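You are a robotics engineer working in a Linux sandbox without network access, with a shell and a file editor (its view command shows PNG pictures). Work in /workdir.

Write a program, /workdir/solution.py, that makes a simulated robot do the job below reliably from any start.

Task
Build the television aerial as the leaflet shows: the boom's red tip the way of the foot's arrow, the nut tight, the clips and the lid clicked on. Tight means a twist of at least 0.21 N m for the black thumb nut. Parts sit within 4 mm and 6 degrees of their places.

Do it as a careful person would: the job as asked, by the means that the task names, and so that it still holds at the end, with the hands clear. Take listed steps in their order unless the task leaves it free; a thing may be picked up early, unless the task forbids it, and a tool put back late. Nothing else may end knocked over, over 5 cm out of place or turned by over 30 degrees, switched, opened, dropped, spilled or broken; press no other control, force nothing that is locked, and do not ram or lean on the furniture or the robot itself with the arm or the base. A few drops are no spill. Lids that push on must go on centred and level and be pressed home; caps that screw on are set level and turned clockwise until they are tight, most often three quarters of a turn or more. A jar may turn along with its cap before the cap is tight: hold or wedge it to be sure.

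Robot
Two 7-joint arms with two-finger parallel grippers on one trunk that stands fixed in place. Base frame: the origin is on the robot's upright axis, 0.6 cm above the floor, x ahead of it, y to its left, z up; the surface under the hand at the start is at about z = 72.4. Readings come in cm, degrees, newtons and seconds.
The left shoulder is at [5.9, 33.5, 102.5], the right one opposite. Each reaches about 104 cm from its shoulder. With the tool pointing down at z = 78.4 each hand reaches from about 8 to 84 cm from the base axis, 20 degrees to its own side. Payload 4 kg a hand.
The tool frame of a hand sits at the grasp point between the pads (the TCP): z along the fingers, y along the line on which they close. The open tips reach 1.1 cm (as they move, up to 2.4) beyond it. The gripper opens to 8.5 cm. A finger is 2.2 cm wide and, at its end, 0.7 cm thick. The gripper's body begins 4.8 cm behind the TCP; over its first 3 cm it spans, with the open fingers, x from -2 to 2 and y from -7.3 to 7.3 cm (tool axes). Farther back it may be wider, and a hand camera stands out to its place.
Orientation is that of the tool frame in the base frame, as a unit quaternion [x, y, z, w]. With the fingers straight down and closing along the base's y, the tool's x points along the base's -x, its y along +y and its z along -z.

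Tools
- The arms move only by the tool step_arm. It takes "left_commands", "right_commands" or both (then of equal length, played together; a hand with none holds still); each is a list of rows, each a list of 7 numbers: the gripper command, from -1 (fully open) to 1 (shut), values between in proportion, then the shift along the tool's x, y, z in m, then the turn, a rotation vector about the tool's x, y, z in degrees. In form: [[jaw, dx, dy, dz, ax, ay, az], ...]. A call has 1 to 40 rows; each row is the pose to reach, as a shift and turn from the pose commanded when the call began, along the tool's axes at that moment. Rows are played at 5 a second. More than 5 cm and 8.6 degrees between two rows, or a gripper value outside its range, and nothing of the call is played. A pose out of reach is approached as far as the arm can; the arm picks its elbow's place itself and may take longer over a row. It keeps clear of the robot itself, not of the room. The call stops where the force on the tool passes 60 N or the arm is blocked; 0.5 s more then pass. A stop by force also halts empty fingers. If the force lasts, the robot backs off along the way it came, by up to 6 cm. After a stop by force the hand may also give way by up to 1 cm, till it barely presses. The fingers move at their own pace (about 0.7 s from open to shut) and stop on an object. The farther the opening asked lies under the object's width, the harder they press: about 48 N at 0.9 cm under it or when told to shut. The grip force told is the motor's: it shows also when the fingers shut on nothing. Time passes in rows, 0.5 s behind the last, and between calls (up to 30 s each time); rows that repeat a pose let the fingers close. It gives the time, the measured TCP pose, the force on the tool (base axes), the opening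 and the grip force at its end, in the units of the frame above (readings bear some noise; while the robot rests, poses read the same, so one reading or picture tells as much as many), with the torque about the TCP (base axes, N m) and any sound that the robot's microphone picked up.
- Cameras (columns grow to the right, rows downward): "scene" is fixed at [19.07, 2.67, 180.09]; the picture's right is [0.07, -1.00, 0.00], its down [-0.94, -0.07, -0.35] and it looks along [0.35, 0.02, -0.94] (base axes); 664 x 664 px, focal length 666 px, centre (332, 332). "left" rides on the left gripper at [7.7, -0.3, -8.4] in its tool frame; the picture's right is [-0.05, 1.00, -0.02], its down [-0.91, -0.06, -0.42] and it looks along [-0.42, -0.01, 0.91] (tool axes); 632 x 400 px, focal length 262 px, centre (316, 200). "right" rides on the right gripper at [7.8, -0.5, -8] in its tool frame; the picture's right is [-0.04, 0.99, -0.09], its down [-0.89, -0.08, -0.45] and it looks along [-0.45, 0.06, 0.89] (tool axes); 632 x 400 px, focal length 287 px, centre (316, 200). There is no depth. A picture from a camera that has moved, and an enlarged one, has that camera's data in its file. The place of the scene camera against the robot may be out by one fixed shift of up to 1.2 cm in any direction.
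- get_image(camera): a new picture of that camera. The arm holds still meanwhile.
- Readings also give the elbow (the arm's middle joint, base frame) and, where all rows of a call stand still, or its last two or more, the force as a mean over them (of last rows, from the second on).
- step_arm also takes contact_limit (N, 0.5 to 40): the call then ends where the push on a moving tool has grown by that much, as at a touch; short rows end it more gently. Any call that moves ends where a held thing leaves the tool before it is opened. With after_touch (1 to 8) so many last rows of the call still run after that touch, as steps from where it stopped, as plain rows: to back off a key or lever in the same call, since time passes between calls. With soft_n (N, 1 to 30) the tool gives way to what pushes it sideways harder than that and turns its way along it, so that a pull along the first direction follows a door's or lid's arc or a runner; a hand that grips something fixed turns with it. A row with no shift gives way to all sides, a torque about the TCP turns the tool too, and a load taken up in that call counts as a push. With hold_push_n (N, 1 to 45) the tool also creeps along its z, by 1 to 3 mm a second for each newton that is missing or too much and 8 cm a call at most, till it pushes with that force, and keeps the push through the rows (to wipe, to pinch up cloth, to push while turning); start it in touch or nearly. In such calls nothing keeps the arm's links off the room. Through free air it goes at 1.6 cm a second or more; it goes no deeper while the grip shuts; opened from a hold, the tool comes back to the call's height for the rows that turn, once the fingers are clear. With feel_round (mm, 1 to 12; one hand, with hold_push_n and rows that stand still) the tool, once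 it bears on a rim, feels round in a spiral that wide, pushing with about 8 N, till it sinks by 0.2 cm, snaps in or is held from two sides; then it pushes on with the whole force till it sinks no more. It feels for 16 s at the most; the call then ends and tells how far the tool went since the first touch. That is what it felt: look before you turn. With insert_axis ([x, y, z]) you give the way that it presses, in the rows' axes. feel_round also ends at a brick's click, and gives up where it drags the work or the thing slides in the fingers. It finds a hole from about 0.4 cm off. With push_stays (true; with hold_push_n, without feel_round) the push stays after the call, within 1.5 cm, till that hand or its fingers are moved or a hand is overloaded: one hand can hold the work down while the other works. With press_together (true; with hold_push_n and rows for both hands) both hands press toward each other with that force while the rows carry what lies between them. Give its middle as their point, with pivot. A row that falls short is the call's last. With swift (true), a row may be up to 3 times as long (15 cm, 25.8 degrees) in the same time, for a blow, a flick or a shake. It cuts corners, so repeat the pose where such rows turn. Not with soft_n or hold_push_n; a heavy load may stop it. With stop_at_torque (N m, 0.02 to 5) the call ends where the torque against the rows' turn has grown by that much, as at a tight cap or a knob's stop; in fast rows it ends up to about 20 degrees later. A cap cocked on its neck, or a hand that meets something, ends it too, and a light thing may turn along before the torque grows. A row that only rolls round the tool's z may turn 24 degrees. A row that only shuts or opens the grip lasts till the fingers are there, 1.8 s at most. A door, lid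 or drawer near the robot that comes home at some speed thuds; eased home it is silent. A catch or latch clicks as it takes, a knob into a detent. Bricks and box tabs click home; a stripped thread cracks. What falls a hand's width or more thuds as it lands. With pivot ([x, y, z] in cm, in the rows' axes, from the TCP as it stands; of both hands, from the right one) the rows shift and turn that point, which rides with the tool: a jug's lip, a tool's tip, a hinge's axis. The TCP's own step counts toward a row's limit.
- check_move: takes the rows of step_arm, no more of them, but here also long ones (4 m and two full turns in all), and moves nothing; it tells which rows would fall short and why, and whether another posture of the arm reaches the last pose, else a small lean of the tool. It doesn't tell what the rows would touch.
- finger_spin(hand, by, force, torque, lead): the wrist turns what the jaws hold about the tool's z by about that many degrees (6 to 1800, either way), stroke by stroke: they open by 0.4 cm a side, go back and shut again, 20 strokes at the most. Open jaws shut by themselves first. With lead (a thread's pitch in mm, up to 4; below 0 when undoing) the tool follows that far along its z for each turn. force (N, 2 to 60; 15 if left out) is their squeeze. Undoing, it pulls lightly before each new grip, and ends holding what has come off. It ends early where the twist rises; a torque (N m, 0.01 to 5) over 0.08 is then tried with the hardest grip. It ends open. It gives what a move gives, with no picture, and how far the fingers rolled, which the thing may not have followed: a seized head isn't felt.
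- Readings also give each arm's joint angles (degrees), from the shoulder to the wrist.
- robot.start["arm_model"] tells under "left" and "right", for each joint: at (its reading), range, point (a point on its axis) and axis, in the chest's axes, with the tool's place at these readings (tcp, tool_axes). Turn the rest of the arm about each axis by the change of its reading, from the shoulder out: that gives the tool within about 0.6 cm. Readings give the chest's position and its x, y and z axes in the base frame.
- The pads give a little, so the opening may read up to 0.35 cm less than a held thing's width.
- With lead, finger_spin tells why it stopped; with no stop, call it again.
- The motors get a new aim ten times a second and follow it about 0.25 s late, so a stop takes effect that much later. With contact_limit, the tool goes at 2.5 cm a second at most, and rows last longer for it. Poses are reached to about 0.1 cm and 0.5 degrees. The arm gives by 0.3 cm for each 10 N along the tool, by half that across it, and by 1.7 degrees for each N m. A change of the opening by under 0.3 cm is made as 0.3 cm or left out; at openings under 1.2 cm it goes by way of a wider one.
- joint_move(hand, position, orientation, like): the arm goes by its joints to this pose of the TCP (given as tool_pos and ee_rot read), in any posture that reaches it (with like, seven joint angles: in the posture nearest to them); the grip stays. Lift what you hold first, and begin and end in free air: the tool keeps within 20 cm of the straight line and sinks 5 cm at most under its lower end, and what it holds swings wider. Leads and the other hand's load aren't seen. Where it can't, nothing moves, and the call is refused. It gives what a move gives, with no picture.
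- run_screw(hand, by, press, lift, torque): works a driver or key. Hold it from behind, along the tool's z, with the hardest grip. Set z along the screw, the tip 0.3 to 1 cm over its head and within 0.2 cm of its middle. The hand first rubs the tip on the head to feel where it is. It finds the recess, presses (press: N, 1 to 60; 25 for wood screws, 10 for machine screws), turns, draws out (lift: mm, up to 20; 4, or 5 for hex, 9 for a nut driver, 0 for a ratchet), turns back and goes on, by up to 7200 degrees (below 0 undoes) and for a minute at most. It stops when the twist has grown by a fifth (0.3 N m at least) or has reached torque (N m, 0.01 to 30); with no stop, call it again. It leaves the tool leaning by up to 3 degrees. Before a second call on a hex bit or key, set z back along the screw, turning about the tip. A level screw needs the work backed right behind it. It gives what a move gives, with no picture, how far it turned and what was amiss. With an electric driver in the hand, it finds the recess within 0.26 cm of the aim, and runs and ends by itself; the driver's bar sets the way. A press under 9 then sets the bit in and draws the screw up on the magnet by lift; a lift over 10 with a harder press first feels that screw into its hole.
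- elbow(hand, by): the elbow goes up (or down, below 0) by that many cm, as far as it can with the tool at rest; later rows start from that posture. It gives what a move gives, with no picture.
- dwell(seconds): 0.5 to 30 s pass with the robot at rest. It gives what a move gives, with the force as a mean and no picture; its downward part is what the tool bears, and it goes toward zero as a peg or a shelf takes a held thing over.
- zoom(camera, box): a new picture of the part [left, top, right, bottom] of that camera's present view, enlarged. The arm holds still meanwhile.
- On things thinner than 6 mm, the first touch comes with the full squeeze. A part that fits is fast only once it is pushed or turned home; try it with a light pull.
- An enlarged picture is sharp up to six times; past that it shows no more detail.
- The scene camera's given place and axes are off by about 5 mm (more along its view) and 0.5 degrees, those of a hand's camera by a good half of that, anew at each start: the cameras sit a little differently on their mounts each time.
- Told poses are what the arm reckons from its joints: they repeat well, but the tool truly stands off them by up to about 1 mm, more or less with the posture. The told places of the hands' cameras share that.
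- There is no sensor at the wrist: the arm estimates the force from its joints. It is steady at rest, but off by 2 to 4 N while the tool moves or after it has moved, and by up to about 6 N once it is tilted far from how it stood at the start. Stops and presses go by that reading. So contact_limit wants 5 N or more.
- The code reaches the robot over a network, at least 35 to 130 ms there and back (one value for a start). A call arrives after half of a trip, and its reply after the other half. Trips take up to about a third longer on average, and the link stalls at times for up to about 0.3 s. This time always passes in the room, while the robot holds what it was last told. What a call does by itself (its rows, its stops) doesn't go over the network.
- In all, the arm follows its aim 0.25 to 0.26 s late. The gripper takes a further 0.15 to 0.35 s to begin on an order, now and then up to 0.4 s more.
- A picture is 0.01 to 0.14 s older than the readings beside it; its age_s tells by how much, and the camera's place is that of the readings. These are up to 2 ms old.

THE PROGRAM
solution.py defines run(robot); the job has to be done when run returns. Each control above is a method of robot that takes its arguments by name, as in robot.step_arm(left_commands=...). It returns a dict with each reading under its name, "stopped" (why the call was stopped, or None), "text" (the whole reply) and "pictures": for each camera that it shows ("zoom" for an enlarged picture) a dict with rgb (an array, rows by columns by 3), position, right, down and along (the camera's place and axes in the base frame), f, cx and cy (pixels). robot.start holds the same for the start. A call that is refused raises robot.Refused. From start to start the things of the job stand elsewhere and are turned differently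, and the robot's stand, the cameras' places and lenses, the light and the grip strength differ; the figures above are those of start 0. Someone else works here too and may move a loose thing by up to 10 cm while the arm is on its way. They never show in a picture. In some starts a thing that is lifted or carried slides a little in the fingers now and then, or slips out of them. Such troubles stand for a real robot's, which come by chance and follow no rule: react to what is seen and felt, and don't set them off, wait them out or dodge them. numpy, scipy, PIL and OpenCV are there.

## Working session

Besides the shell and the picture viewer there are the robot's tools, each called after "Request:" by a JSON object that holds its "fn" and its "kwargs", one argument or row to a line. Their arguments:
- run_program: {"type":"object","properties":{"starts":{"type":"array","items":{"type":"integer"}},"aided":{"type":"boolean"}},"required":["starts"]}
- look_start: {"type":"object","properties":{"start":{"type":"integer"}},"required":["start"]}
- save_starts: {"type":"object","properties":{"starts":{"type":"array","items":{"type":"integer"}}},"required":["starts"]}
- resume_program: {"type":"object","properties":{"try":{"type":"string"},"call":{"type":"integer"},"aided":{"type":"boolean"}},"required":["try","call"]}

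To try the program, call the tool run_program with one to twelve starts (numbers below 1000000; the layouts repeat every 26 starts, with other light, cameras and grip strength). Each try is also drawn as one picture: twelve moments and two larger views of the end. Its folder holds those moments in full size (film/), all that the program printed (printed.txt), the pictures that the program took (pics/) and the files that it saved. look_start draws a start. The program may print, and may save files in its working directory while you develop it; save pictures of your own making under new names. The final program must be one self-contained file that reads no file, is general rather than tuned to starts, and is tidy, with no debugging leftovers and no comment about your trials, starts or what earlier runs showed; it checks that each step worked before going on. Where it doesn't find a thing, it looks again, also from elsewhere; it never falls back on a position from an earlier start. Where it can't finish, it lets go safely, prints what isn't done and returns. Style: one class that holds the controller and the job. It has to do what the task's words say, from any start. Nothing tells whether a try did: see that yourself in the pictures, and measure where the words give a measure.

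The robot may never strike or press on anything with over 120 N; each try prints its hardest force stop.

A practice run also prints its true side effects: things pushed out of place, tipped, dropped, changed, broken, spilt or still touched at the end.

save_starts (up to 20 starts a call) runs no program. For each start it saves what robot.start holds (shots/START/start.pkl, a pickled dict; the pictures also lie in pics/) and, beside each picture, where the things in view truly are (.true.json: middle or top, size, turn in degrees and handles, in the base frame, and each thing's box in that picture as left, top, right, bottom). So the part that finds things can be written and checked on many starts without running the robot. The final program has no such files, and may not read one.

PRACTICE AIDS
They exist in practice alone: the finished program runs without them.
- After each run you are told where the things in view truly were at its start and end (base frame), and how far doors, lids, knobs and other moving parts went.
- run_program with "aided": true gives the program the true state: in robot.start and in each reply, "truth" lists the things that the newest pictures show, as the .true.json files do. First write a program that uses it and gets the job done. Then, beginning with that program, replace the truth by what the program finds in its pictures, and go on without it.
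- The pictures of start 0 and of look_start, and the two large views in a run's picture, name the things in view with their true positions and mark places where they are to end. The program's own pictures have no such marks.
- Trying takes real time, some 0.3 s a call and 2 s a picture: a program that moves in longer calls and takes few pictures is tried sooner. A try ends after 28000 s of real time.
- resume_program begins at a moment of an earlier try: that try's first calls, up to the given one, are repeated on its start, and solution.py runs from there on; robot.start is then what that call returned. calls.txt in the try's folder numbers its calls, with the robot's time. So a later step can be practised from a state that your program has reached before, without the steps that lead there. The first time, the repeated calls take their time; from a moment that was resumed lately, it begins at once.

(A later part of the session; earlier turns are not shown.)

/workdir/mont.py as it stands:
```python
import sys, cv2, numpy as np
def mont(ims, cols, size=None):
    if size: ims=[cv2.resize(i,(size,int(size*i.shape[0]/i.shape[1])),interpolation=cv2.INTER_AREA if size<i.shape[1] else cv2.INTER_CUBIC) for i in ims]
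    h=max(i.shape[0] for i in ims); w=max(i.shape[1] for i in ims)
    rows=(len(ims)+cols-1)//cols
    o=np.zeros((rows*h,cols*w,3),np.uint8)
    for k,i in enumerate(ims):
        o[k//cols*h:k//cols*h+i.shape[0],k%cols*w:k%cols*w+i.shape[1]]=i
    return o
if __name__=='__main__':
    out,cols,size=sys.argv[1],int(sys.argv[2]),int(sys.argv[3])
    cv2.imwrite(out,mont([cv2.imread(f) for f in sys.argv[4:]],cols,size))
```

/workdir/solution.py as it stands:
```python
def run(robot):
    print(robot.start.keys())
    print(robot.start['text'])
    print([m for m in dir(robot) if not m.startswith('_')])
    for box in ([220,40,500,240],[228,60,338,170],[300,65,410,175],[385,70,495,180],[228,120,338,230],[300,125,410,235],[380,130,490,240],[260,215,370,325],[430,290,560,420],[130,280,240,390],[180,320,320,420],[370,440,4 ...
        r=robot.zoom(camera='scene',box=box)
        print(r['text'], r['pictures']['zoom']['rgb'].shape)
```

View /workdir/tmp/a.png

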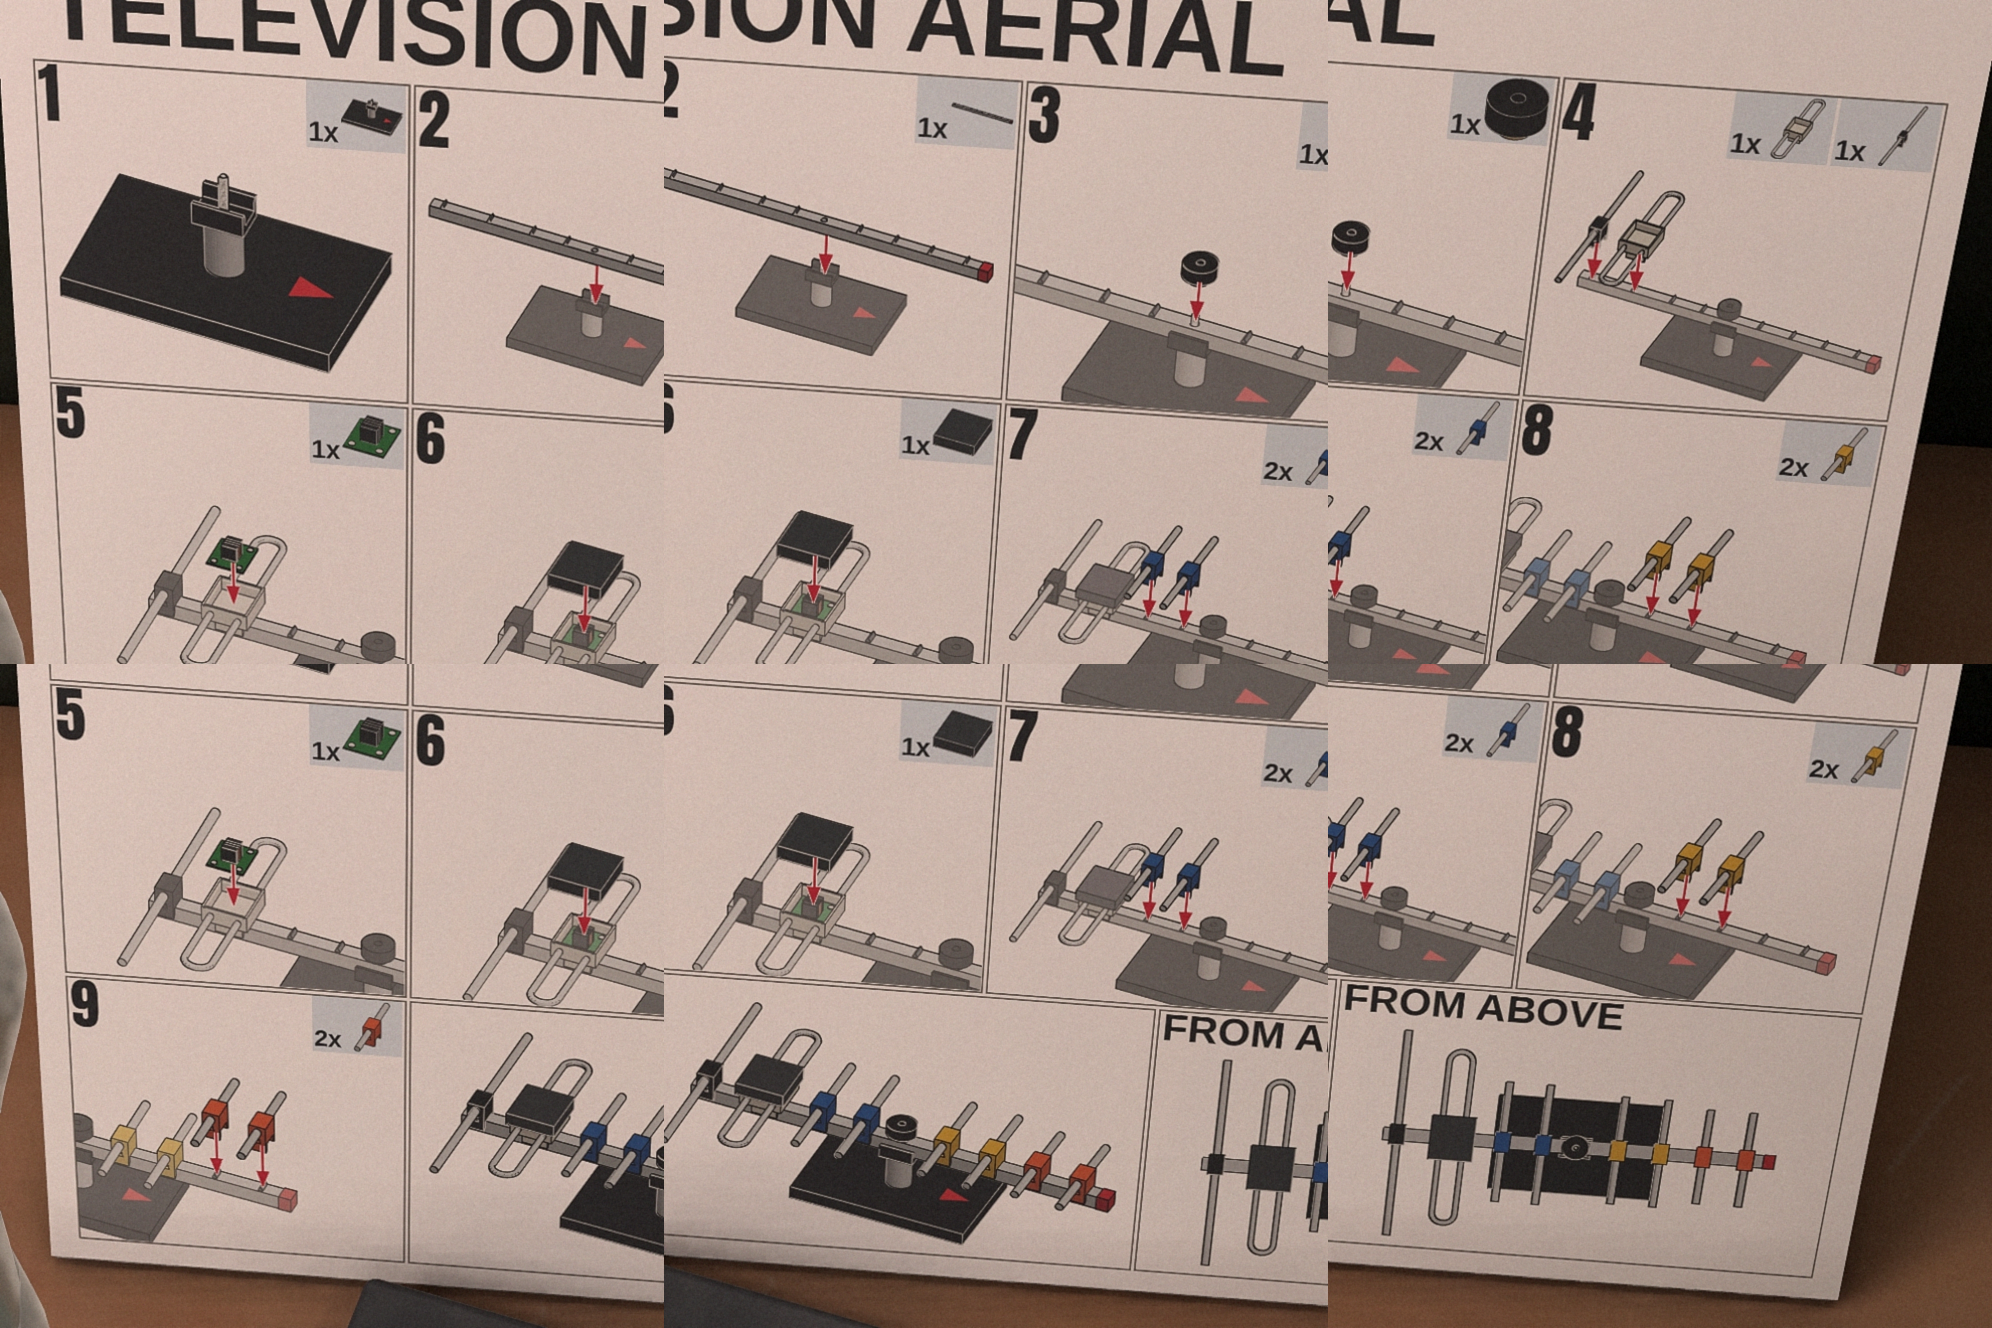

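View /workdir/tmp/b.png

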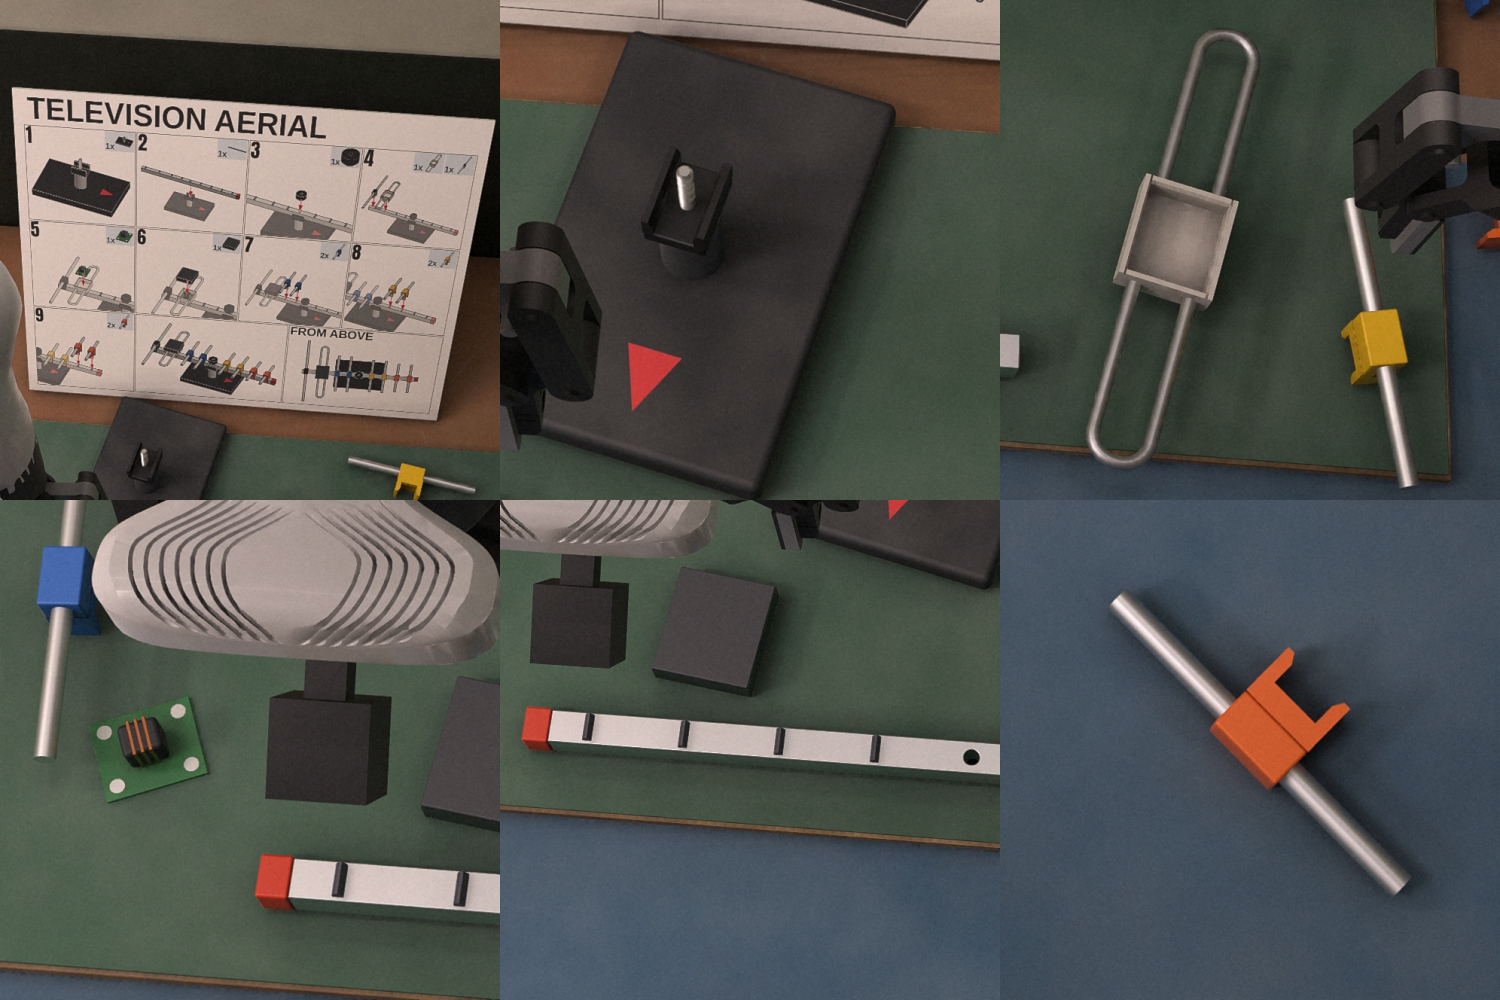

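```bash
cd /workdir; python3 mont.py tmp/a.png 3 0 shots/{1,2,3,4,5,6}/pics/000_scene.png; python3 mont.py tmp/b.png 3 0 shots/{7,8,9,10,11,12}/pics/000_scene.png; python3 - <<'E'
import json,pickle
for s in range(13):
    T={}
    for c in ('scene','left','right'):
        for t in json.load(open(f'shots/{s}/pics/000_{c}.true.json'))['things']:
            T[(t['name'],tuple(t['centre']))]=t
    d=pickle.load(open(f'shots/{s}/start.pkl','rb'))
    print('==',s,d['left_tool_pos'],d['right_tool_pos'],d['pictures']['scene']['position'],d['pictures']['scene']['f'],d['pictures']['left']['f'],d['pictures']['right']['f'],d['pictures']['left']['rgb'].shape, d['chest position'])
    print('; '.join(f"{t['name'].split()[0][:3]}{t['name'].split()[1][:3]} {t['centre']} y{t['yaw']:.0f} t{t['tilt']}" for k,t in sorted(T.items())))
    print(sorted(set(str(t['size']) for t in T.values())))
E
```

```text
== 0 [51.14, 18.32, 102.41] [48.05, -25.42, 102.34] [ 19.07   2.67 180.09] 665.7 261.9 286.9 (400, 632, 3) [-0.0, 0.01, 102.48]
aerboo [50.9, 8.5, 74.2] y90 t0; aerfoo [69.3, 11.4, 77.3] y166 t0; blathu [59.9, -6.9, 74.1] y111 t0; bludir [61.7, 37.9, 74.7] y-87 t0; bludir [70.5, -33.5, 73.4] y-100 t88; foldip [55.8, -18.6, 74.9] y-104 t0; grebal [56.1, 34.4, 74.0] y-158 t0; grewor [61.7, 8.7, 72.8] y-90 t0; gredip [56.5, 20.9, 73.9] y-98 t0; lonref [64.1, 48.0, 74.0] y-89 t90; oradir [34.8, -10.3, 73.2] y138 t90; oradir [59.0, -33.9, 73.2] y-82 t90; yeldir [52.0, -27.3, 74.7] y-80 t0; yeldir [71.5, -14.3, 74.0] y-11 t90
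['[1.6, 11.2, 3.1]', '[1.6, 12.7, 3.1]', '[1.6, 14.2, 3.1]', '[1.6, 24.4, 3.1]', '[17.3, 11.2, 8.2]', '[2.8, 2.8, 1.8]', '[3.3, 3.9, 1.6]', '[4.1, 21.3, 3.4]', '[4.7, 5.3, 1.4]', '[41.3, 1.7, 2.0]', '[79.5, 29.1, 0.8]']
== 1 [53.89, 7.48, 102.61] [46.4, -42.18, 105.56] [ 14.77 105.77 130.21] 912.2 276.8 312.3 (400, 632, 3) [-0.01, 0.01, 102.49]
aerboo [50.3, -5.4, 75.3] y88 t0; aerfoo [62.2, -13.0, 78.2] y-89 t0; aerlea [88.3, -7.0, 86.3] y-92 t0; blathu [75.2, -39.7, 75.2] y-68 t0; bludir [47.1, -44.6, 75.1] y-19 t90; bludir [52.3, -39.8, 75.1] y-176 t90; foldip [61.0, 24.0, 75.9] y77 t0; grebal [56.5, 11.7, 75.1] y-159 t0; grewor [61.8, -5.5, 74.0] y-92 t0; gredip [60.6, 18.1, 75.0] y158 t0; lonref [61.1, 30.6, 75.8] y79 t0; oradir [52.9, -29.4, 75.8] y84 t0; oradir [70.8, -28.9, 75.1] y87 t90; redval [60.4, 42.6, 77.7] y-112 t0; yeldir [60.5, -44.4, 75.1] y-63 t90; yeldir [71.3, -48.4, 74.5] y-100 t87
['[1.5, 10.3, 2.8]', '[1.5, 11.8, 2.8]', '[1.5, 13.2, 2.8]', '[1.5, 22.6, 2.8]', '[16.0, 10.3, 7.6]', '[2.6, 2.6, 1.7]', '[3.0, 3.6, 1.5]', '[3.1, 3.1, 7.1]', '[3.8, 19.7, 3.1]', '[38.2, 1.5, 1.8]', '[4.3, 4.9, 1.3]', '[40.3, 18.5, 25.4]', '[81.2, 31.0, 0.8]']
== 2 [45.28, 30.01, 103.99] [44.98, -9.92, 108.08] [ 11.8   98.8  227.05] 912.2 254.2 262.3 (400, 632, 3) [-0.0, -0.01, 102.49]
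aerboo [60.5, 10.8, 74.5] y92 t0; aerfoo [76.3, 19.4, 77.5] y95 t0; blathu [69.7, -5.1, 74.4] y116 t0; bludir [63.2, -17.1, 75.0] y93 t0; bludir [84.4, -26.5, 74.3] y-123 t90; foldip [70.7, 44.6, 75.1] y-71 t0; grebal [65.6, 29.4, 74.3] y-17 t0; grewor [71.5, 12.3, 73.1] y-89 t0; gredip [72.8, 37.6, 74.2] y125 t0; lonref [80.2, 49.6, 74.3] y86 t90; oradir [63.8, -11.4, 75.0] y101 t0; oradir [65.1, 4.9, 74.3] y-7 t90; redval [66.7, 56.9, 76.9] y-108 t0; yeldir [58.9, -35.0, 73.5] y113 t90; yeldir [61.8, -22.0, 75.0] y67 t0
['[1.6, 10.9, 3.0]', '[1.6, 12.4, 3.0]', '[1.6, 13.9, 3.0]', '[1.6, 23.8, 3.0]', '[16.9, 10.9, 8.0]', '[2.8, 2.8, 1.8]', '[3.1, 3.1, 7.2]', '[3.2, 3.8, 1.5]', '[4.0, 20.8, 3.3]', '[4.6, 5.2, 1.3]', '[40.3, 1.6, 1.9]', '[78.8, 30.0, 0.8]']
== 3 [56.38, 27.5, 97.82] [42.76, -16.95, 107.91] [ 19.72  20.3  178.99] 690.7 260.1 279.8 (400, 632, 3) [-0.01, 0.02, 102.47]
aerboo [50.7, 9.7, 74.5] y94 t0; aerfoo [66.3, 17.9, 77.4] y136 t0; blathu [57.8, -7.2, 74.4] y-148 t0; bludir [55.4, -18.6, 75.0] y-120 t0; bludir [69.3, -31.8, 73.7] y-101 t88; foldip [59.6, 41.7, 75.2] y94 t0; grebal [56.3, 52.3, 74.0] y-104 t15; grewor [61.9, 10.9, 73.2] y-86 t0; gredip [64.1, 36.2, 74.2] y-160 t0; lonref [59.7, 46.9, 74.3] y-74 t90; oradir [58.2, -14.9, 75.0] y86 t0; oradir [72.1, -19.1, 75.0] y50 t0; redval [55.0, 58.5, 77.0] y-106 t0; talgla [61.2, 58.9, 78.7] y-116 t0; yeldir [51.1, -31.7, 74.1] y-86 t72; yeldir [68.7, -12.4, 75.0] y82 t0
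['[1.5, 10.5, 2.9]', '[1.5, 11.9, 2.9]', '[1.5, 13.3, 2.9]', '[1.5, 22.9, 2.9]', '[16.2, 10.5, 7.7]', '[2.7, 2.7, 1.7]', '[3.0, 3.6, 1.5]', '[3.1, 3.1, 10.6]', '[3.1, 3.1, 7.2]', '[3.8, 20.0, 3.1]', '[38.7, 1.6, 1.8]', '[4.4, 5.0, 1.3]', '[81.3, 30.5, 0.8]']
== 4 [50.14, 20.99, 101.66] [44.22, -12.69, 106.78] [ 23.58  65.47 164.35] 764.2 280.1 253.0 (400, 632, 3) [-0.0, 0.0, 102.46]
aerboo [56.9, 13.1, 75.8] y96 t0; aerfoo [69.2, 17.0, 79.0] y-11 t0; blathu [68.3, -26.5, 74.9] y9 t0; bludir [62.9, -12.3, 76.3] y99 t0; bludir [80.8, -27.8, 74.8] y123 t90; foldip [65.1, 45.3, 76.5] y93 t0; grebal [61.8, 34.7, 75.6] y151 t0; grewor [67.5, 14.5, 74.4] y-84 t0; gredip [68.8, 39.7, 75.5] y-130 t0; lonref [60.1, 55.9, 75.6] y-92 t0; oradir [53.6, -7.5, 74.8] y-175 t90; oradir [79.9, -8.0, 75.6] y-124 t90; yeldir [62.0, -21.5, 76.3] y109 t0; yeldir [66.2, -4.6, 75.6] y40 t90
['[1.7, 11.5, 3.1]', '[1.7, 13.1, 3.1]', '[1.7, 14.6, 3.1]', '[1.7, 25.1, 3.1]', '[17.8, 11.5, 8.5]', '[2.9, 2.9, 1.9]', '[3.3, 4.0, 1.6]', '[4.2, 21.9, 3.4]', '[4.8, 5.4, 1.4]', '[42.4, 1.7, 2.0]', '[77.6, 28.8, 0.8]']
== 5 [51.04, 18.56, 103.3] [50.32, -20.47, 99.98] [ 30.96  73.43 154.85] 819.7 258.2 315.3 (400, 632, 3) [0.0, 0.02, 102.48]
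aerboo [52.8, 5.3, 73.9] y88 t0; aerfoo [70.3, 8.3, 77.1] y98 t0; blathu [56.7, -8.5, 73.9] y-71 t0; bludir [54.3, -29.8, 73.8] y5 t90; bludir [61.6, -20.4, 73.8] y83 t90; foldip [71.1, 31.9, 74.6] y-113 t0; grebal [71.2, 46.9, 73.7] y109 t0; grewor [63.5, 6.7, 72.5] y-92 t0; gredip [60.2, 21.6, 73.6] y135 t0; lonref [64.2, 43.2, 74.5] y75 t0; oradir [57.0, -18.0, 74.5] y83 t0; oradir [75.2, -36.3, 73.1] y-60 t90; redval [56.0, 52.6, 75.7] y-166 t0; yeldir [37.9, -11.8, 73.0] y179 t90; yeldir [70.3, -20.0, 74.5] y-13 t0
['[1.7, 11.4, 3.1]', '[1.7, 12.9, 3.1]', '[1.7, 14.5, 3.1]', '[1.7, 24.8, 3.1]', '[17.6, 11.4, 8.4]', '[2.9, 2.9, 1.9]', '[3.1, 3.1, 7.2]', '[3.3, 3.9, 1.6]', '[4.1, 21.7, 3.4]', '[4.8, 5.4, 1.4]', '[42.0, 1.7, 2.0]', '[81.3, 29.0, 0.8]']
== 6 [52.18, 15.2, 103.71] [48.14, -25.11, 105.17] [ 17.49  96.65 174.09] 912.2 294.9 309.9 (400, 632, 3) [0.01, 0.01, 102.49]
aerboo [59.5, 5.5, 75.6] y89 t0; aerfoo [70.0, 14.4, 78.8] y76 t0; blathu [66.5, -34.2, 74.8] y-153 t5; bludir [57.4, -27.4, 76.2] y-84 t0; bludir [78.9, -20.4, 75.4] y52 t90; foldip [70.9, 35.9, 76.3] y100 t0; grebal [62.6, 28.7, 75.4] y65 t0; grewor [69.4, 5.7, 74.2] y-93 t0; gredip [73.2, 29.9, 75.3] y92 t0; lonref [70.2, 48.1, 74.7] y-100 t90; oradir [62.0, -17.3, 76.2] y105 t0; oradir [63.9, -7.1, 75.4] y3 t90; yeldir [60.3, -21.8, 76.2] y-70 t0; yeldir [79.3, -30.9, 75.4] y-44 t90
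['[1.7, 11.3, 3.1]', '[1.7, 12.9, 3.1]', '[1.7, 14.4, 3.1]', '[1.7, 24.8, 3.1]', '[17.5, 11.3, 8.4]', '[2.9, 2.9, 1.9]', '[3.3, 3.9, 1.6]', '[4.1, 21.6, 3.4]', '[4.7, 5.4, 1.4]', '[41.9, 1.7, 2.0]', '[78.1, 30.9, 0.8]']
== 7 [43.67, 14.38, 107.05] [46.87, -27.48, 102.33] [ 31.19  69.42 146.77] 695.0 279.9 254.9 (400, 632, 3) [0.0, 0.0, 102.48]
aerboo [52.3, 3.2, 75.4] y95 t0; aerfoo [66.3, 4.6, 78.7] y147 t0; blathu [63.1, -25.9, 75.4] y104 t0; bludir [41.7, -23.3, 74.5] y169 t90; bludir [70.9, -29.3, 76.0] y105 t0; foldip [61.0, 37.0, 76.1] y102 t0; grebal [55.1, 23.7, 75.2] y-169 t0; grewor [63.2, 4.5, 74.0] y-85 t0; gredip [62.6, 29.7, 75.1] y-170 t0; lonref [63.7, 43.6, 76.0] y-90 t0; oradir [51.4, -36.1, 75.2] y-175 t90; oradir [73.6, -24.2, 76.0] y96 t0; yeldir [61.0, -37.5, 75.2] y-85 t89; yeldir [72.7, -18.2, 76.0] y132 t0
['[1.7, 11.5, 3.1]', '[1.7, 13.1, 3.1]', '[1.7, 14.7, 3.1]', '[1.7, 25.1, 3.1]', '[17.8, 11.5, 8.5]', '[2.9, 2.9, 1.9]', '[3.4, 4.0, 1.6]', '[4.2, 22.0, 3.5]', '[4.8, 5.4, 1.4]', '[42.5, 1.7, 2.0]', '[82.6, 29.6, 0.8]']
== 8 [50.57, 31.81, 100.06] [52.77, -13.1, 98.51] [  3.38  82.77 123.09] 727.4 285.4 252.6 (400, 632, 3) [0.01, -0.0, 102.47]
aerboo [53.5, 15.7, 75.0] y95 t0; aerfoo [64.2, 26.3, 78.1] y22 t0; blathu [59.9, -5.4, 75.0] y165 t0; bludir [52.1, -15.1, 74.8] y-175 t88; bludir [63.7, -27.3, 74.3] y-122 t87; foldip [61.9, 45.7, 75.7] y95 t0; grebal [59.1, 52.7, 74.8] y-11 t0; grewor [64.5, 14.3, 73.7] y-85 t0; gredip [67.3, 39.4, 74.7] y7 t0; lonref [59.6, 49.6, 75.6] y92 t0; oradir [60.9, -12.6, 75.6] y41 t0; oradir [84.7, -26.5, 74.1] y135 t90; redval [56.9, 61.9, 77.4] y-105 t0; talgla [63.0, 62.5, 79.0] y-115 t0; yeldir [57.6, -27.5, 74.5] y-138 t101; yeldir [74.8, -10.9, 74.9] y112 t90
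['[1.6, 10.8, 2.9]', '[1.6, 12.3, 2.9]', '[1.6, 13.7, 2.9]', '[1.6, 23.6, 2.9]', '[16.7, 10.8, 8.0]', '[2.7, 2.7, 1.8]', '[3.0, 3.0, 10.3]', '[3.0, 3.0, 7.0]', '[3.1, 3.7, 1.5]', '[3.9, 20.6, 3.2]', '[39.9, 1.6, 1.9]', '[4.5, 5.1, 1.3]', '[79.2, 29.3, 0.8]']
== 9 [45.89, 3.32, 98.67] [51.2, -36.34, 99.09] [ 38.17  88.07 186.21] 867.6 259.7 288.0 (400, 632, 3) [0.0, 0.0, 102.48]
aerboo [59.5, 2.1, 74.6] y84 t0; aerfoo [75.5, -8.8, 78.0] y89 t0; blathu [63.6, -34.9, 74.6] y173 t0; bludir [59.8, -29.2, 75.2] y-95 t0; bludir [71.9, -34.5, 74.5] y-19 t90; foldip [78.6, 25.7, 75.4] y-113 t0; grebal [68.1, 6.6, 74.4] y128 t0; grewor [70.5, 1.2, 73.2] y-96 t0; gredip [70.7, 15.6, 74.3] y-106 t0; lonref [72.9, 40.4, 75.2] y125 t0; oradir [61.2, -23.3, 75.2] y80 t0; oradir [62.4, -37.9, 74.5] y-109 t90; yeldir [48.3, -15.7, 73.7] y-174 t90; yeldir [75.0, -24.7, 75.2] y84 t0
['[1.7, 11.9, 3.2]', '[1.7, 13.5, 3.2]', '[1.7, 15.1, 3.2]', '[1.7, 25.9, 3.2]', '[18.4, 11.9, 8.8]', '[3.0, 3.0, 1.9]', '[3.5, 4.1, 1.7]', '[4.3, 22.7, 3.6]', '[43.9, 1.8, 2.1]', '[5.0, 5.6, 1.5]', '[83.4, 29.6, 0.8]']
== 10 [46.45, 28.26, 101.42] [43.97, -13.37, 106.52] [-18.22 120.75 184.51] 912.2 270.3 281.9 (400, 632, 3) [-0.0, -0.01, 102.48]
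aerboo [52.8, 6.1, 75.2] y93 t0; aerfoo [69.9, 8.7, 78.4] y-40 t0; blathu [59.4, 21.7, 75.2] y-161 t0; bludir [57.2, -16.6, 75.8] y94 t0; bludir [78.7, -29.5, 75.1] y-110 t90; foldip [62.6, 39.3, 76.0] y-91 t0; grebal [58.2, 29.7, 75.1] y-2 t0; grewor [63.5, 6.8, 73.9] y-87 t0; gredip [69.0, 31.5, 75.0] y-145 t0; lonref [63.6, 45.9, 75.1] y75 t90; oradir [56.1, -21.7, 75.8] y88 t0; oradir [62.6, -34.2, 74.9] y-88 t90; redval [58.2, 54.8, 77.6] y-107 t0; talgla [64.2, 55.0, 79.2] y-117 t0; yeldir [42.5, -15.2, 74.3] y-111 t90; yeldir [74.9, -15.9, 75.1] y-159 t90
['[1.7, 11.4, 3.1]', '[1.7, 12.9, 3.1]', '[1.7, 14.5, 3.1]', '[1.7, 24.8, 3.1]', '[17.6, 11.4, 8.4]', '[2.9, 2.9, 1.9]', '[3.0, 3.0, 10.3]', '[3.0, 3.0, 7.0]', '[3.3, 3.9, 1.6]', '[4.1, 21.7, 3.4]', '[4.8, 5.4, 1.4]', '[42.0, 1.7, 2.0]', '[80.0, 29.0, 0.7]']
== 11 [52.74, 13.15, 102.99] [47.71, -25.98, 107.97] [ 29.06  86.66 177.53] 912.2 283.0 295.8 (400, 632, 3) [0.0, -0.01, 102.47]
aerboo [56.1, 5.2, 74.6] y86 t0; aerfoo [73.1, 18.0, 77.9] y163 t0; blathu [68.9, -32.8, 74.5] y132 t0; bludir [56.7, -25.5, 75.2] y-105 t0; bludir [71.9, -32.5, 75.2] y-93 t0; foldip [70.6, 34.2, 75.3] y-85 t0; grebal [63.4, 31.5, 74.4] y31 t0; grewor [67.3, 4.8, 73.2] y-94 t0; gredip [61.9, 1.6, 74.3] y-42 t0; lonref [77.8, 40.3, 75.2] y-82 t0; oradir [59.4, -21.6, 75.2] y-107 t0; oradir [74.9, -24.7, 75.2] y-113 t0; yeldir [56.5, -34.0, 74.4] y115 t90; yeldir [77.8, -18.6, 74.4] y-99 t90
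['[1.7, 11.6, 3.2]', '[1.7, 13.2, 3.2]', '[1.7, 14.8, 3.2]', '[1.7, 25.4, 3.2]', '[18.0, 11.6, 8.6]', '[3.0, 3.0, 1.9]', '[3.4, 4.0, 1.7]', '[4.2, 22.2, 3.5]', '[4.9, 5.5, 1.4]', '[43.0, 1.7, 2.0]', '[83.7, 30.4, 0.7]']
== 12 [45.83, 3.88, 100.32] [45.08, -30.4, 107.7] [  5.12 120.52 183.99] 912.2 313.0 254.0 (400, 632, 3) [-0.0, -0.01, 102.48]
aerboo [55.1, -7.5, 74.4] y85 t0; aerfoo [71.3, -8.9, 77.5] y146 t0; blathu [57.5, -24.2, 74.4] y-106 t0; bludir [72.3, -34.4, 75.0] y-94 t0; bludir [76.7, -39.7, 74.3] y-109 t90; foldip [69.7, 22.9, 75.1] y-80 t0; grebal [61.3, 7.9, 74.3] y-60 t0; grewor [66.5, -8.2, 73.1] y-95 t0; gredip [70.1, 15.2, 74.1] y114 t0; lonref [68.2, 31.8, 74.3] y-59 t90; oradir [58.6, -30.5, 75.0] y-89 t0; oradir [62.0, -50.4, 73.6] y-142 t90; yeldir [53.5, -42.6, 75.0] y-93 t0; yeldir [58.3, -37.5, 75.0] y-107 t0
['[1.6, 11.1, 3.0]', '[1.6, 12.6, 3.0]', '[1.6, 14.1, 3.0]', '[1.6, 24.1, 3.0]', '[17.1, 11.1, 8.1]', '[2.8, 2.8, 1.8]', '[3.2, 3.8, 1.6]', '[4.0, 21.1, 3.3]', '[4.6, 5.2, 1.4]', '[40.8, 1.6, 1.9]', '[79.8, 30.7, 0.8]']
```

View /workdir/tmp/a.png

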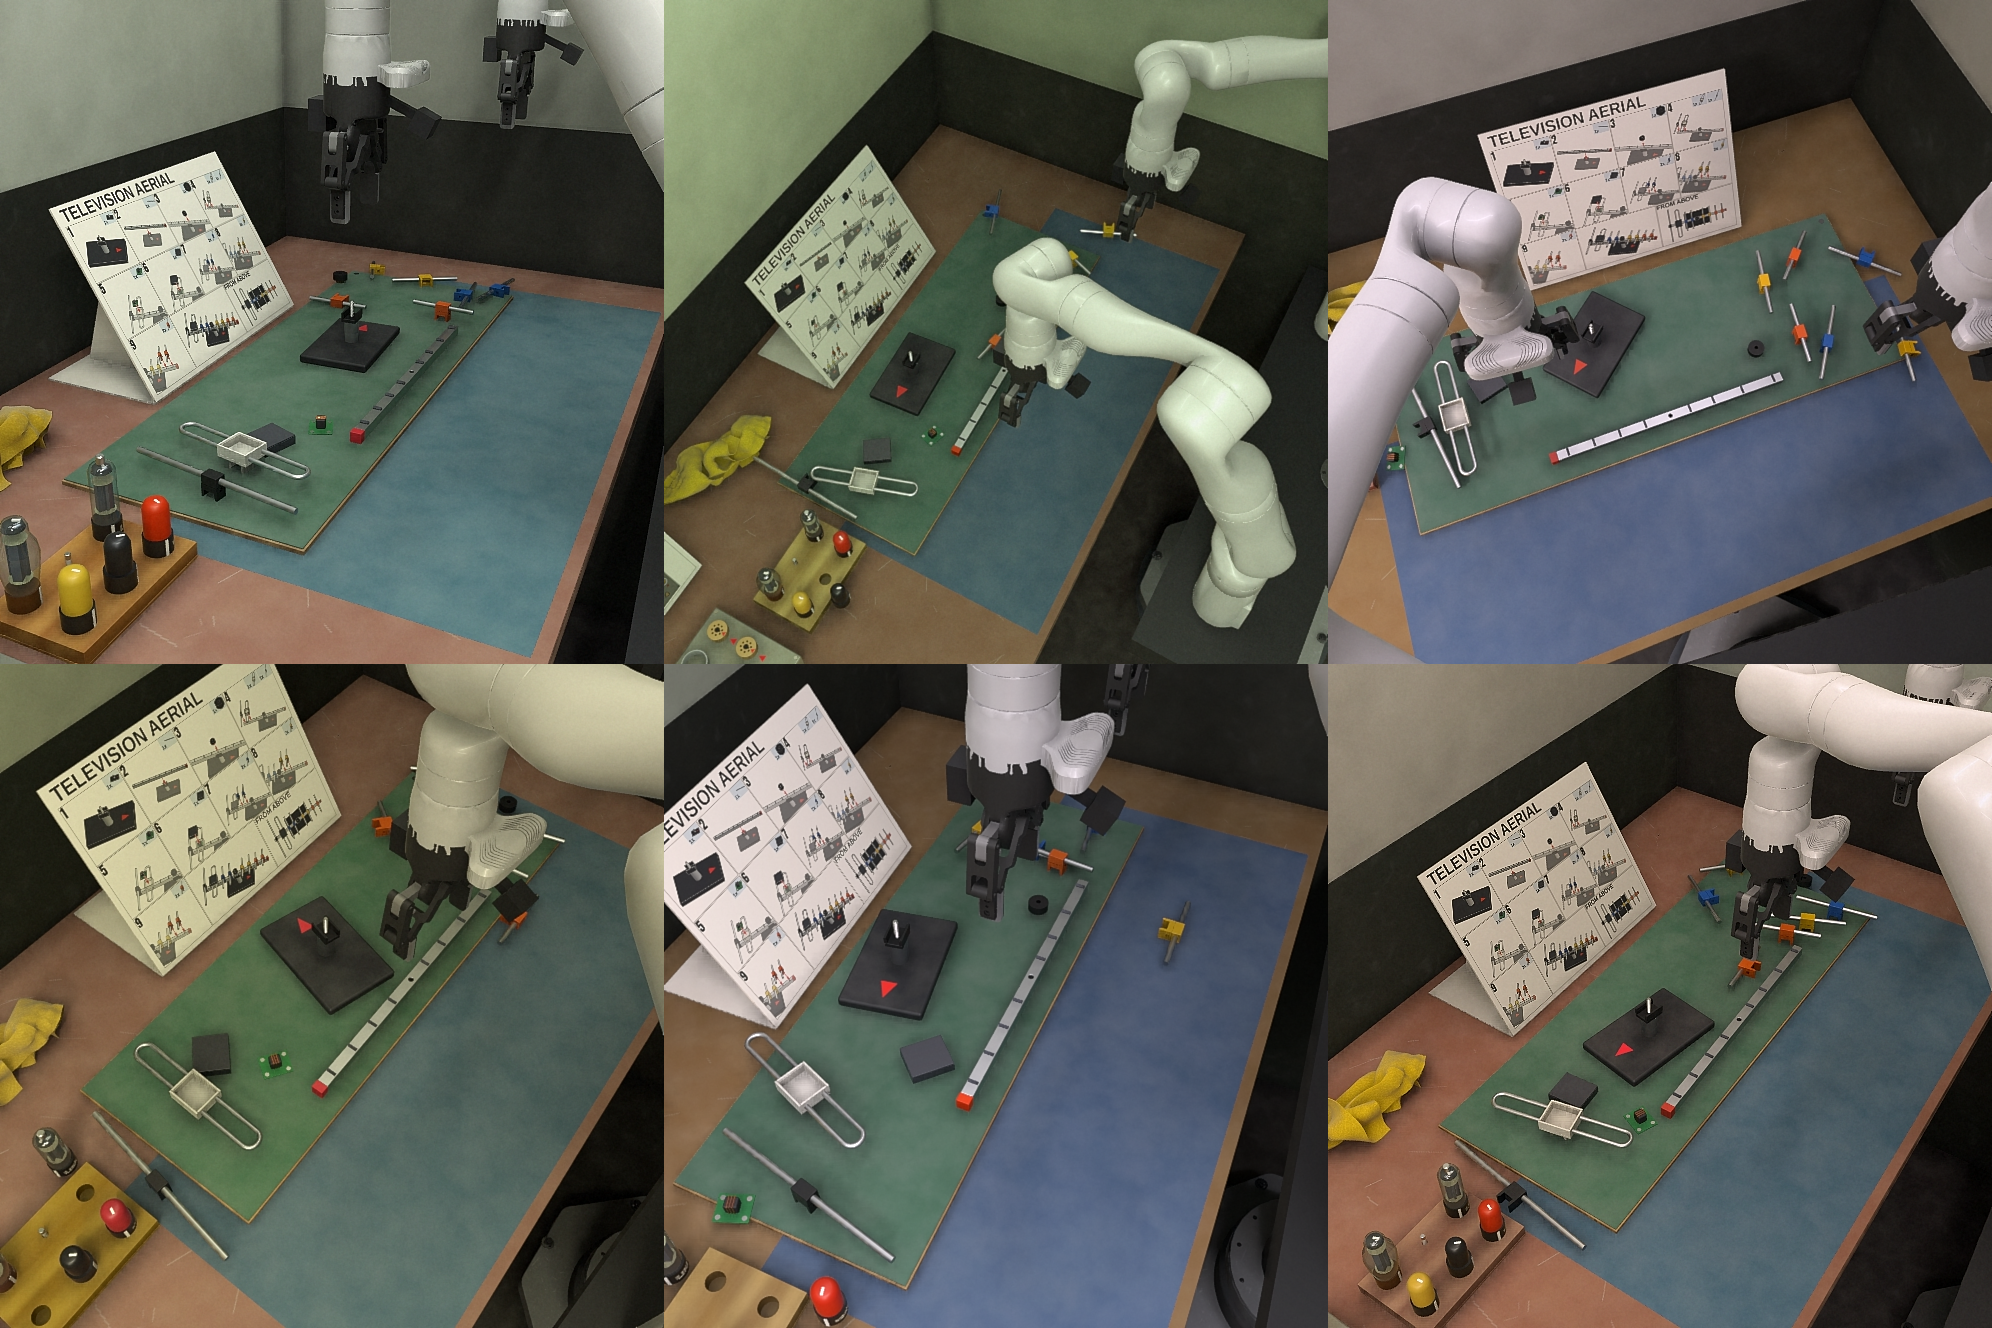

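View /workdir/tmp/b.png

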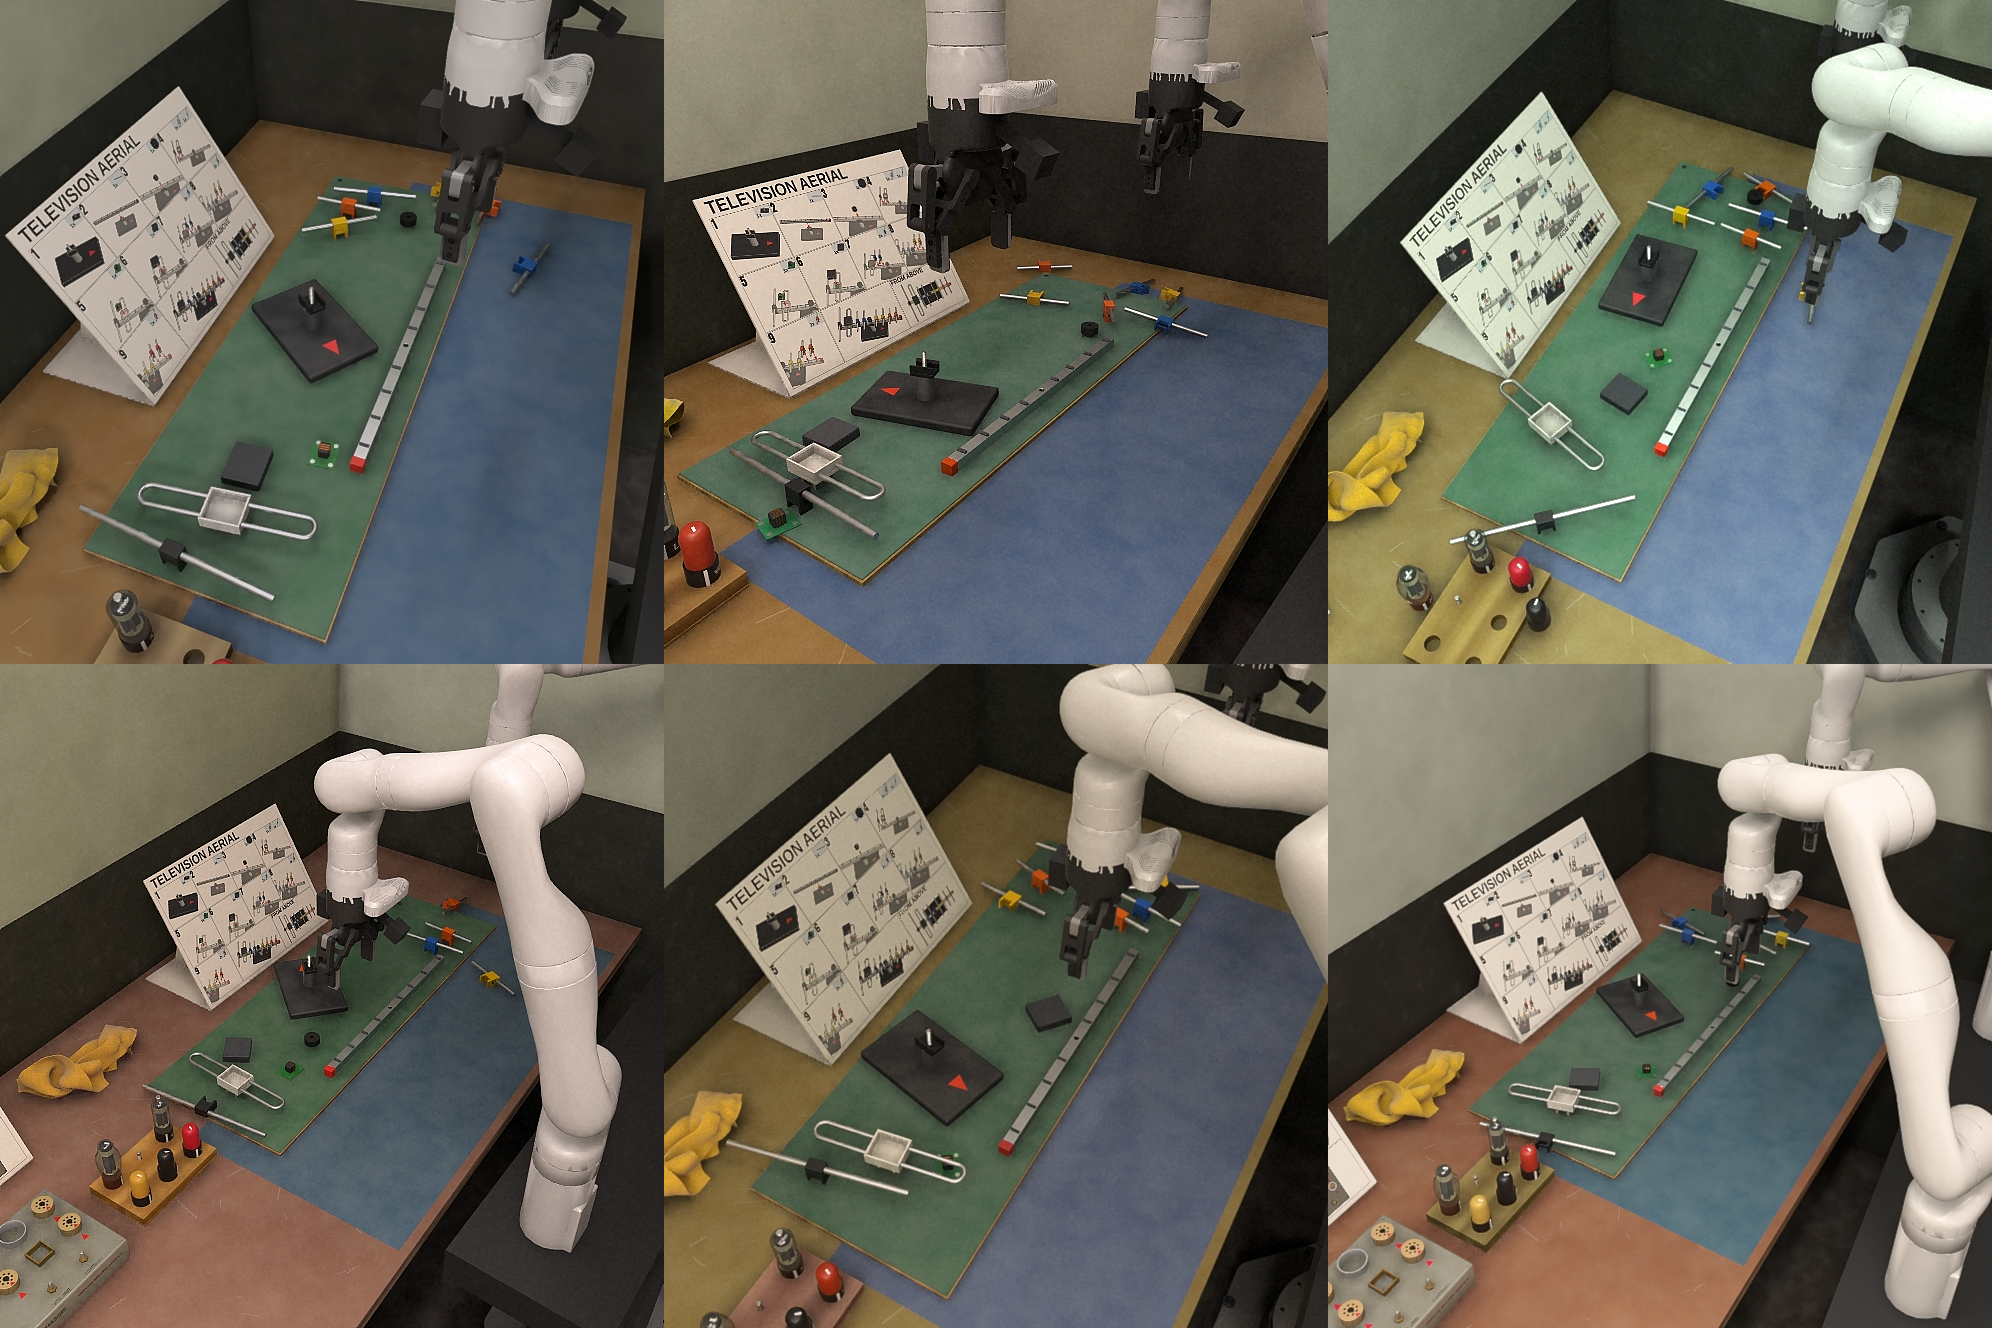

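```bash
cd /workdir; mkdir -p exp; cat > exp/base.py <<'E'
import numpy as np, cv2, time, pickle, os
from scipy.spatial.transform import Rotation as Rot
np.set_printoptions(precision=2,suppress=True,linewidth=160)
def down(yaw):
    c,s=np.cos(np.radians(yaw)),np.sin(np.radians(yaw))
    return np.array([[c,s,0],[s,-c,0],[0,0,-1.]])
def rv(v): return Rot.from_rotvec(np.radians(np.array(v,float))).as_matrix()
class B:
    def __init__(s,robot):
        s.r=robot; s.last=dict(robot.start); s.truth={}
        s.jaw={h:(1 if s.last[h+'_grasp_force']>5 else s.j(s.last[h+'_width'])) for h in ('left','right')}
        s.upd(robot.start)
    def j(s,w): return float(np.clip(1-2*w/8.5,-1,1))
    def upd(s,r):
        s.last.update(r)
        t=r.get('truth')
        if t:
            s.tl=t['things'] if isinstance(t,dict) else t
            for x in s.tl: s.truth[x['name']]=x
        return r
    def pose(s,h): return np.array(s.last[h+'_tool_pos'],float),Rot.from_quat(s.last[h+'_ee_rot']).as_matrix()
    def show(s,h,tag=''):
        l=s.last
        extra=[x for x in l['text'].split('\n') if not x.startswith(('left_','right_','chest','time'))]
        p,R=s.pose(h)
        print(tag,h,'t',l['time'],p,'yaw %.1f'%np.degrees(np.arctan2(R[1,0],R[0,0])),'F',l[h+'_contact_force'],'T',l[h+'_torque'],'w',l[h+'_width'],'g',l[h+'_grasp_force'],l['stopped'],extra)
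    def move(s,h,p=None,R=None,w=None,step=4.5,hold=0,tag=None,**kw):
        p0,R0=s.pose(h)
        p=p0 if p is None else np.array(p,float); R=R0 if R is None else R
        if w is not None: s.jaw[h]=s.j(w)
        d=R0.T@(p-p0); a=np.degrees(Rot.from_matrix(R0.T@R).as_rotvec())
        n=int(max(1,np.ceil(np.linalg.norm(d)/step),np.ceil(np.linalg.norm(a)/8)))
        rows=[[s.jaw[h],*(d*min(1,k/n)/100),*(a*min(1,k/n))] for k in range(1,n+1+hold)]
        r=s.upd(s.r.step_arm(**{h+'_commands':[[float(x) for x in q] for q in rows]},**kw))
        p1,R1=s.pose(h)
        e=np.linalg.norm(p1-p); ea=np.degrees(Rot.from_matrix(R1.T@R).magnitude())
        if tag is not None or r['stopped'] or e>0.3: s.show(h,f'{tag} err {p1-p} {ea:.2f}')
        return r
    def rel(s,h,d,**kw): return s.move(h,s.pose(h)[0]+np.array(d,float),**kw)
    def pic(s,c): return s.upd(s.r.get_image(camera=c))
    def zoom(s,c,box): return s.upd(s.r.zoom(camera=c,box=[int(b) for b in box]))
E
cat exp/base.py - > solution.py <<'E'
def run(robot):
    b=B(robot)
    print(os.getcwd(), os.cpu_count())
    print(repr(robot.start['left_ee_rot']),repr(robot.start['left_tool_pos']),{k:(list(v) if k in('position','right') else v) for k,v in robot.start['pictures']['left'].items() if k!='rgb'})
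    t=time.time()
    f=np.array(b.truth['aerial foot']['centre'])
    b.move('right',[40,-40,105],down(150),tag='a')
    b.move('left',[f[0],f[1],88],down(166),w=4.5,tag='b')
    print(time.time()-t)
    r=b.pic('left'); print(r.keys(), r['text']); print(time.time()-t)
    r=b.zoom('left',[216,100,416,300]); print(r.keys(), r['text'],r['pictures']['zoom']['rgb'].shape); print(time.time()-t)
    r=robot.check_move(left_commands=[[0,0,0,0,0,0,90]]); print(r)
    r=robot.check_move(left_commands=[[0,0,0,0,0,0,-90]]); print(r['text'])
    r=robot.check_move(left_commands=[[0,-.2,0,0,0,0,0]]); print(r['text'])
    b.move('left',[f[0],f[1],79.0],down(166),step=2,tag='c')
    r=b.move('left',w=0,tag='grip'); print(r['text'], r['pictures'].keys())
    b.pic('left')
    b.rel('left',[0,0,4],step=1,hold=3,tag='lift')
    b.move('left',[36,12,83],down(270),step=2.5,hold=3,tag='carry')
    b.pic('left')
    b.move('left',[36,12,79],step=1,hold=3,tag='down')
    b.move('left',[36,12,77.5],step=.2,hold=3,tag='down',contact_limit=8)
    b.move('left',w=4.5,tag='open')
    b.rel('left',[0,0,10],tag='up')
    b.pic('left'); b.pic('scene')
    for w in (8.5,6,4,3,2,1.5,1,0): b.move('left',w=w,tag=f'w{w}')
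    print(time.time()-t)
E
```

```text
(no output)
```

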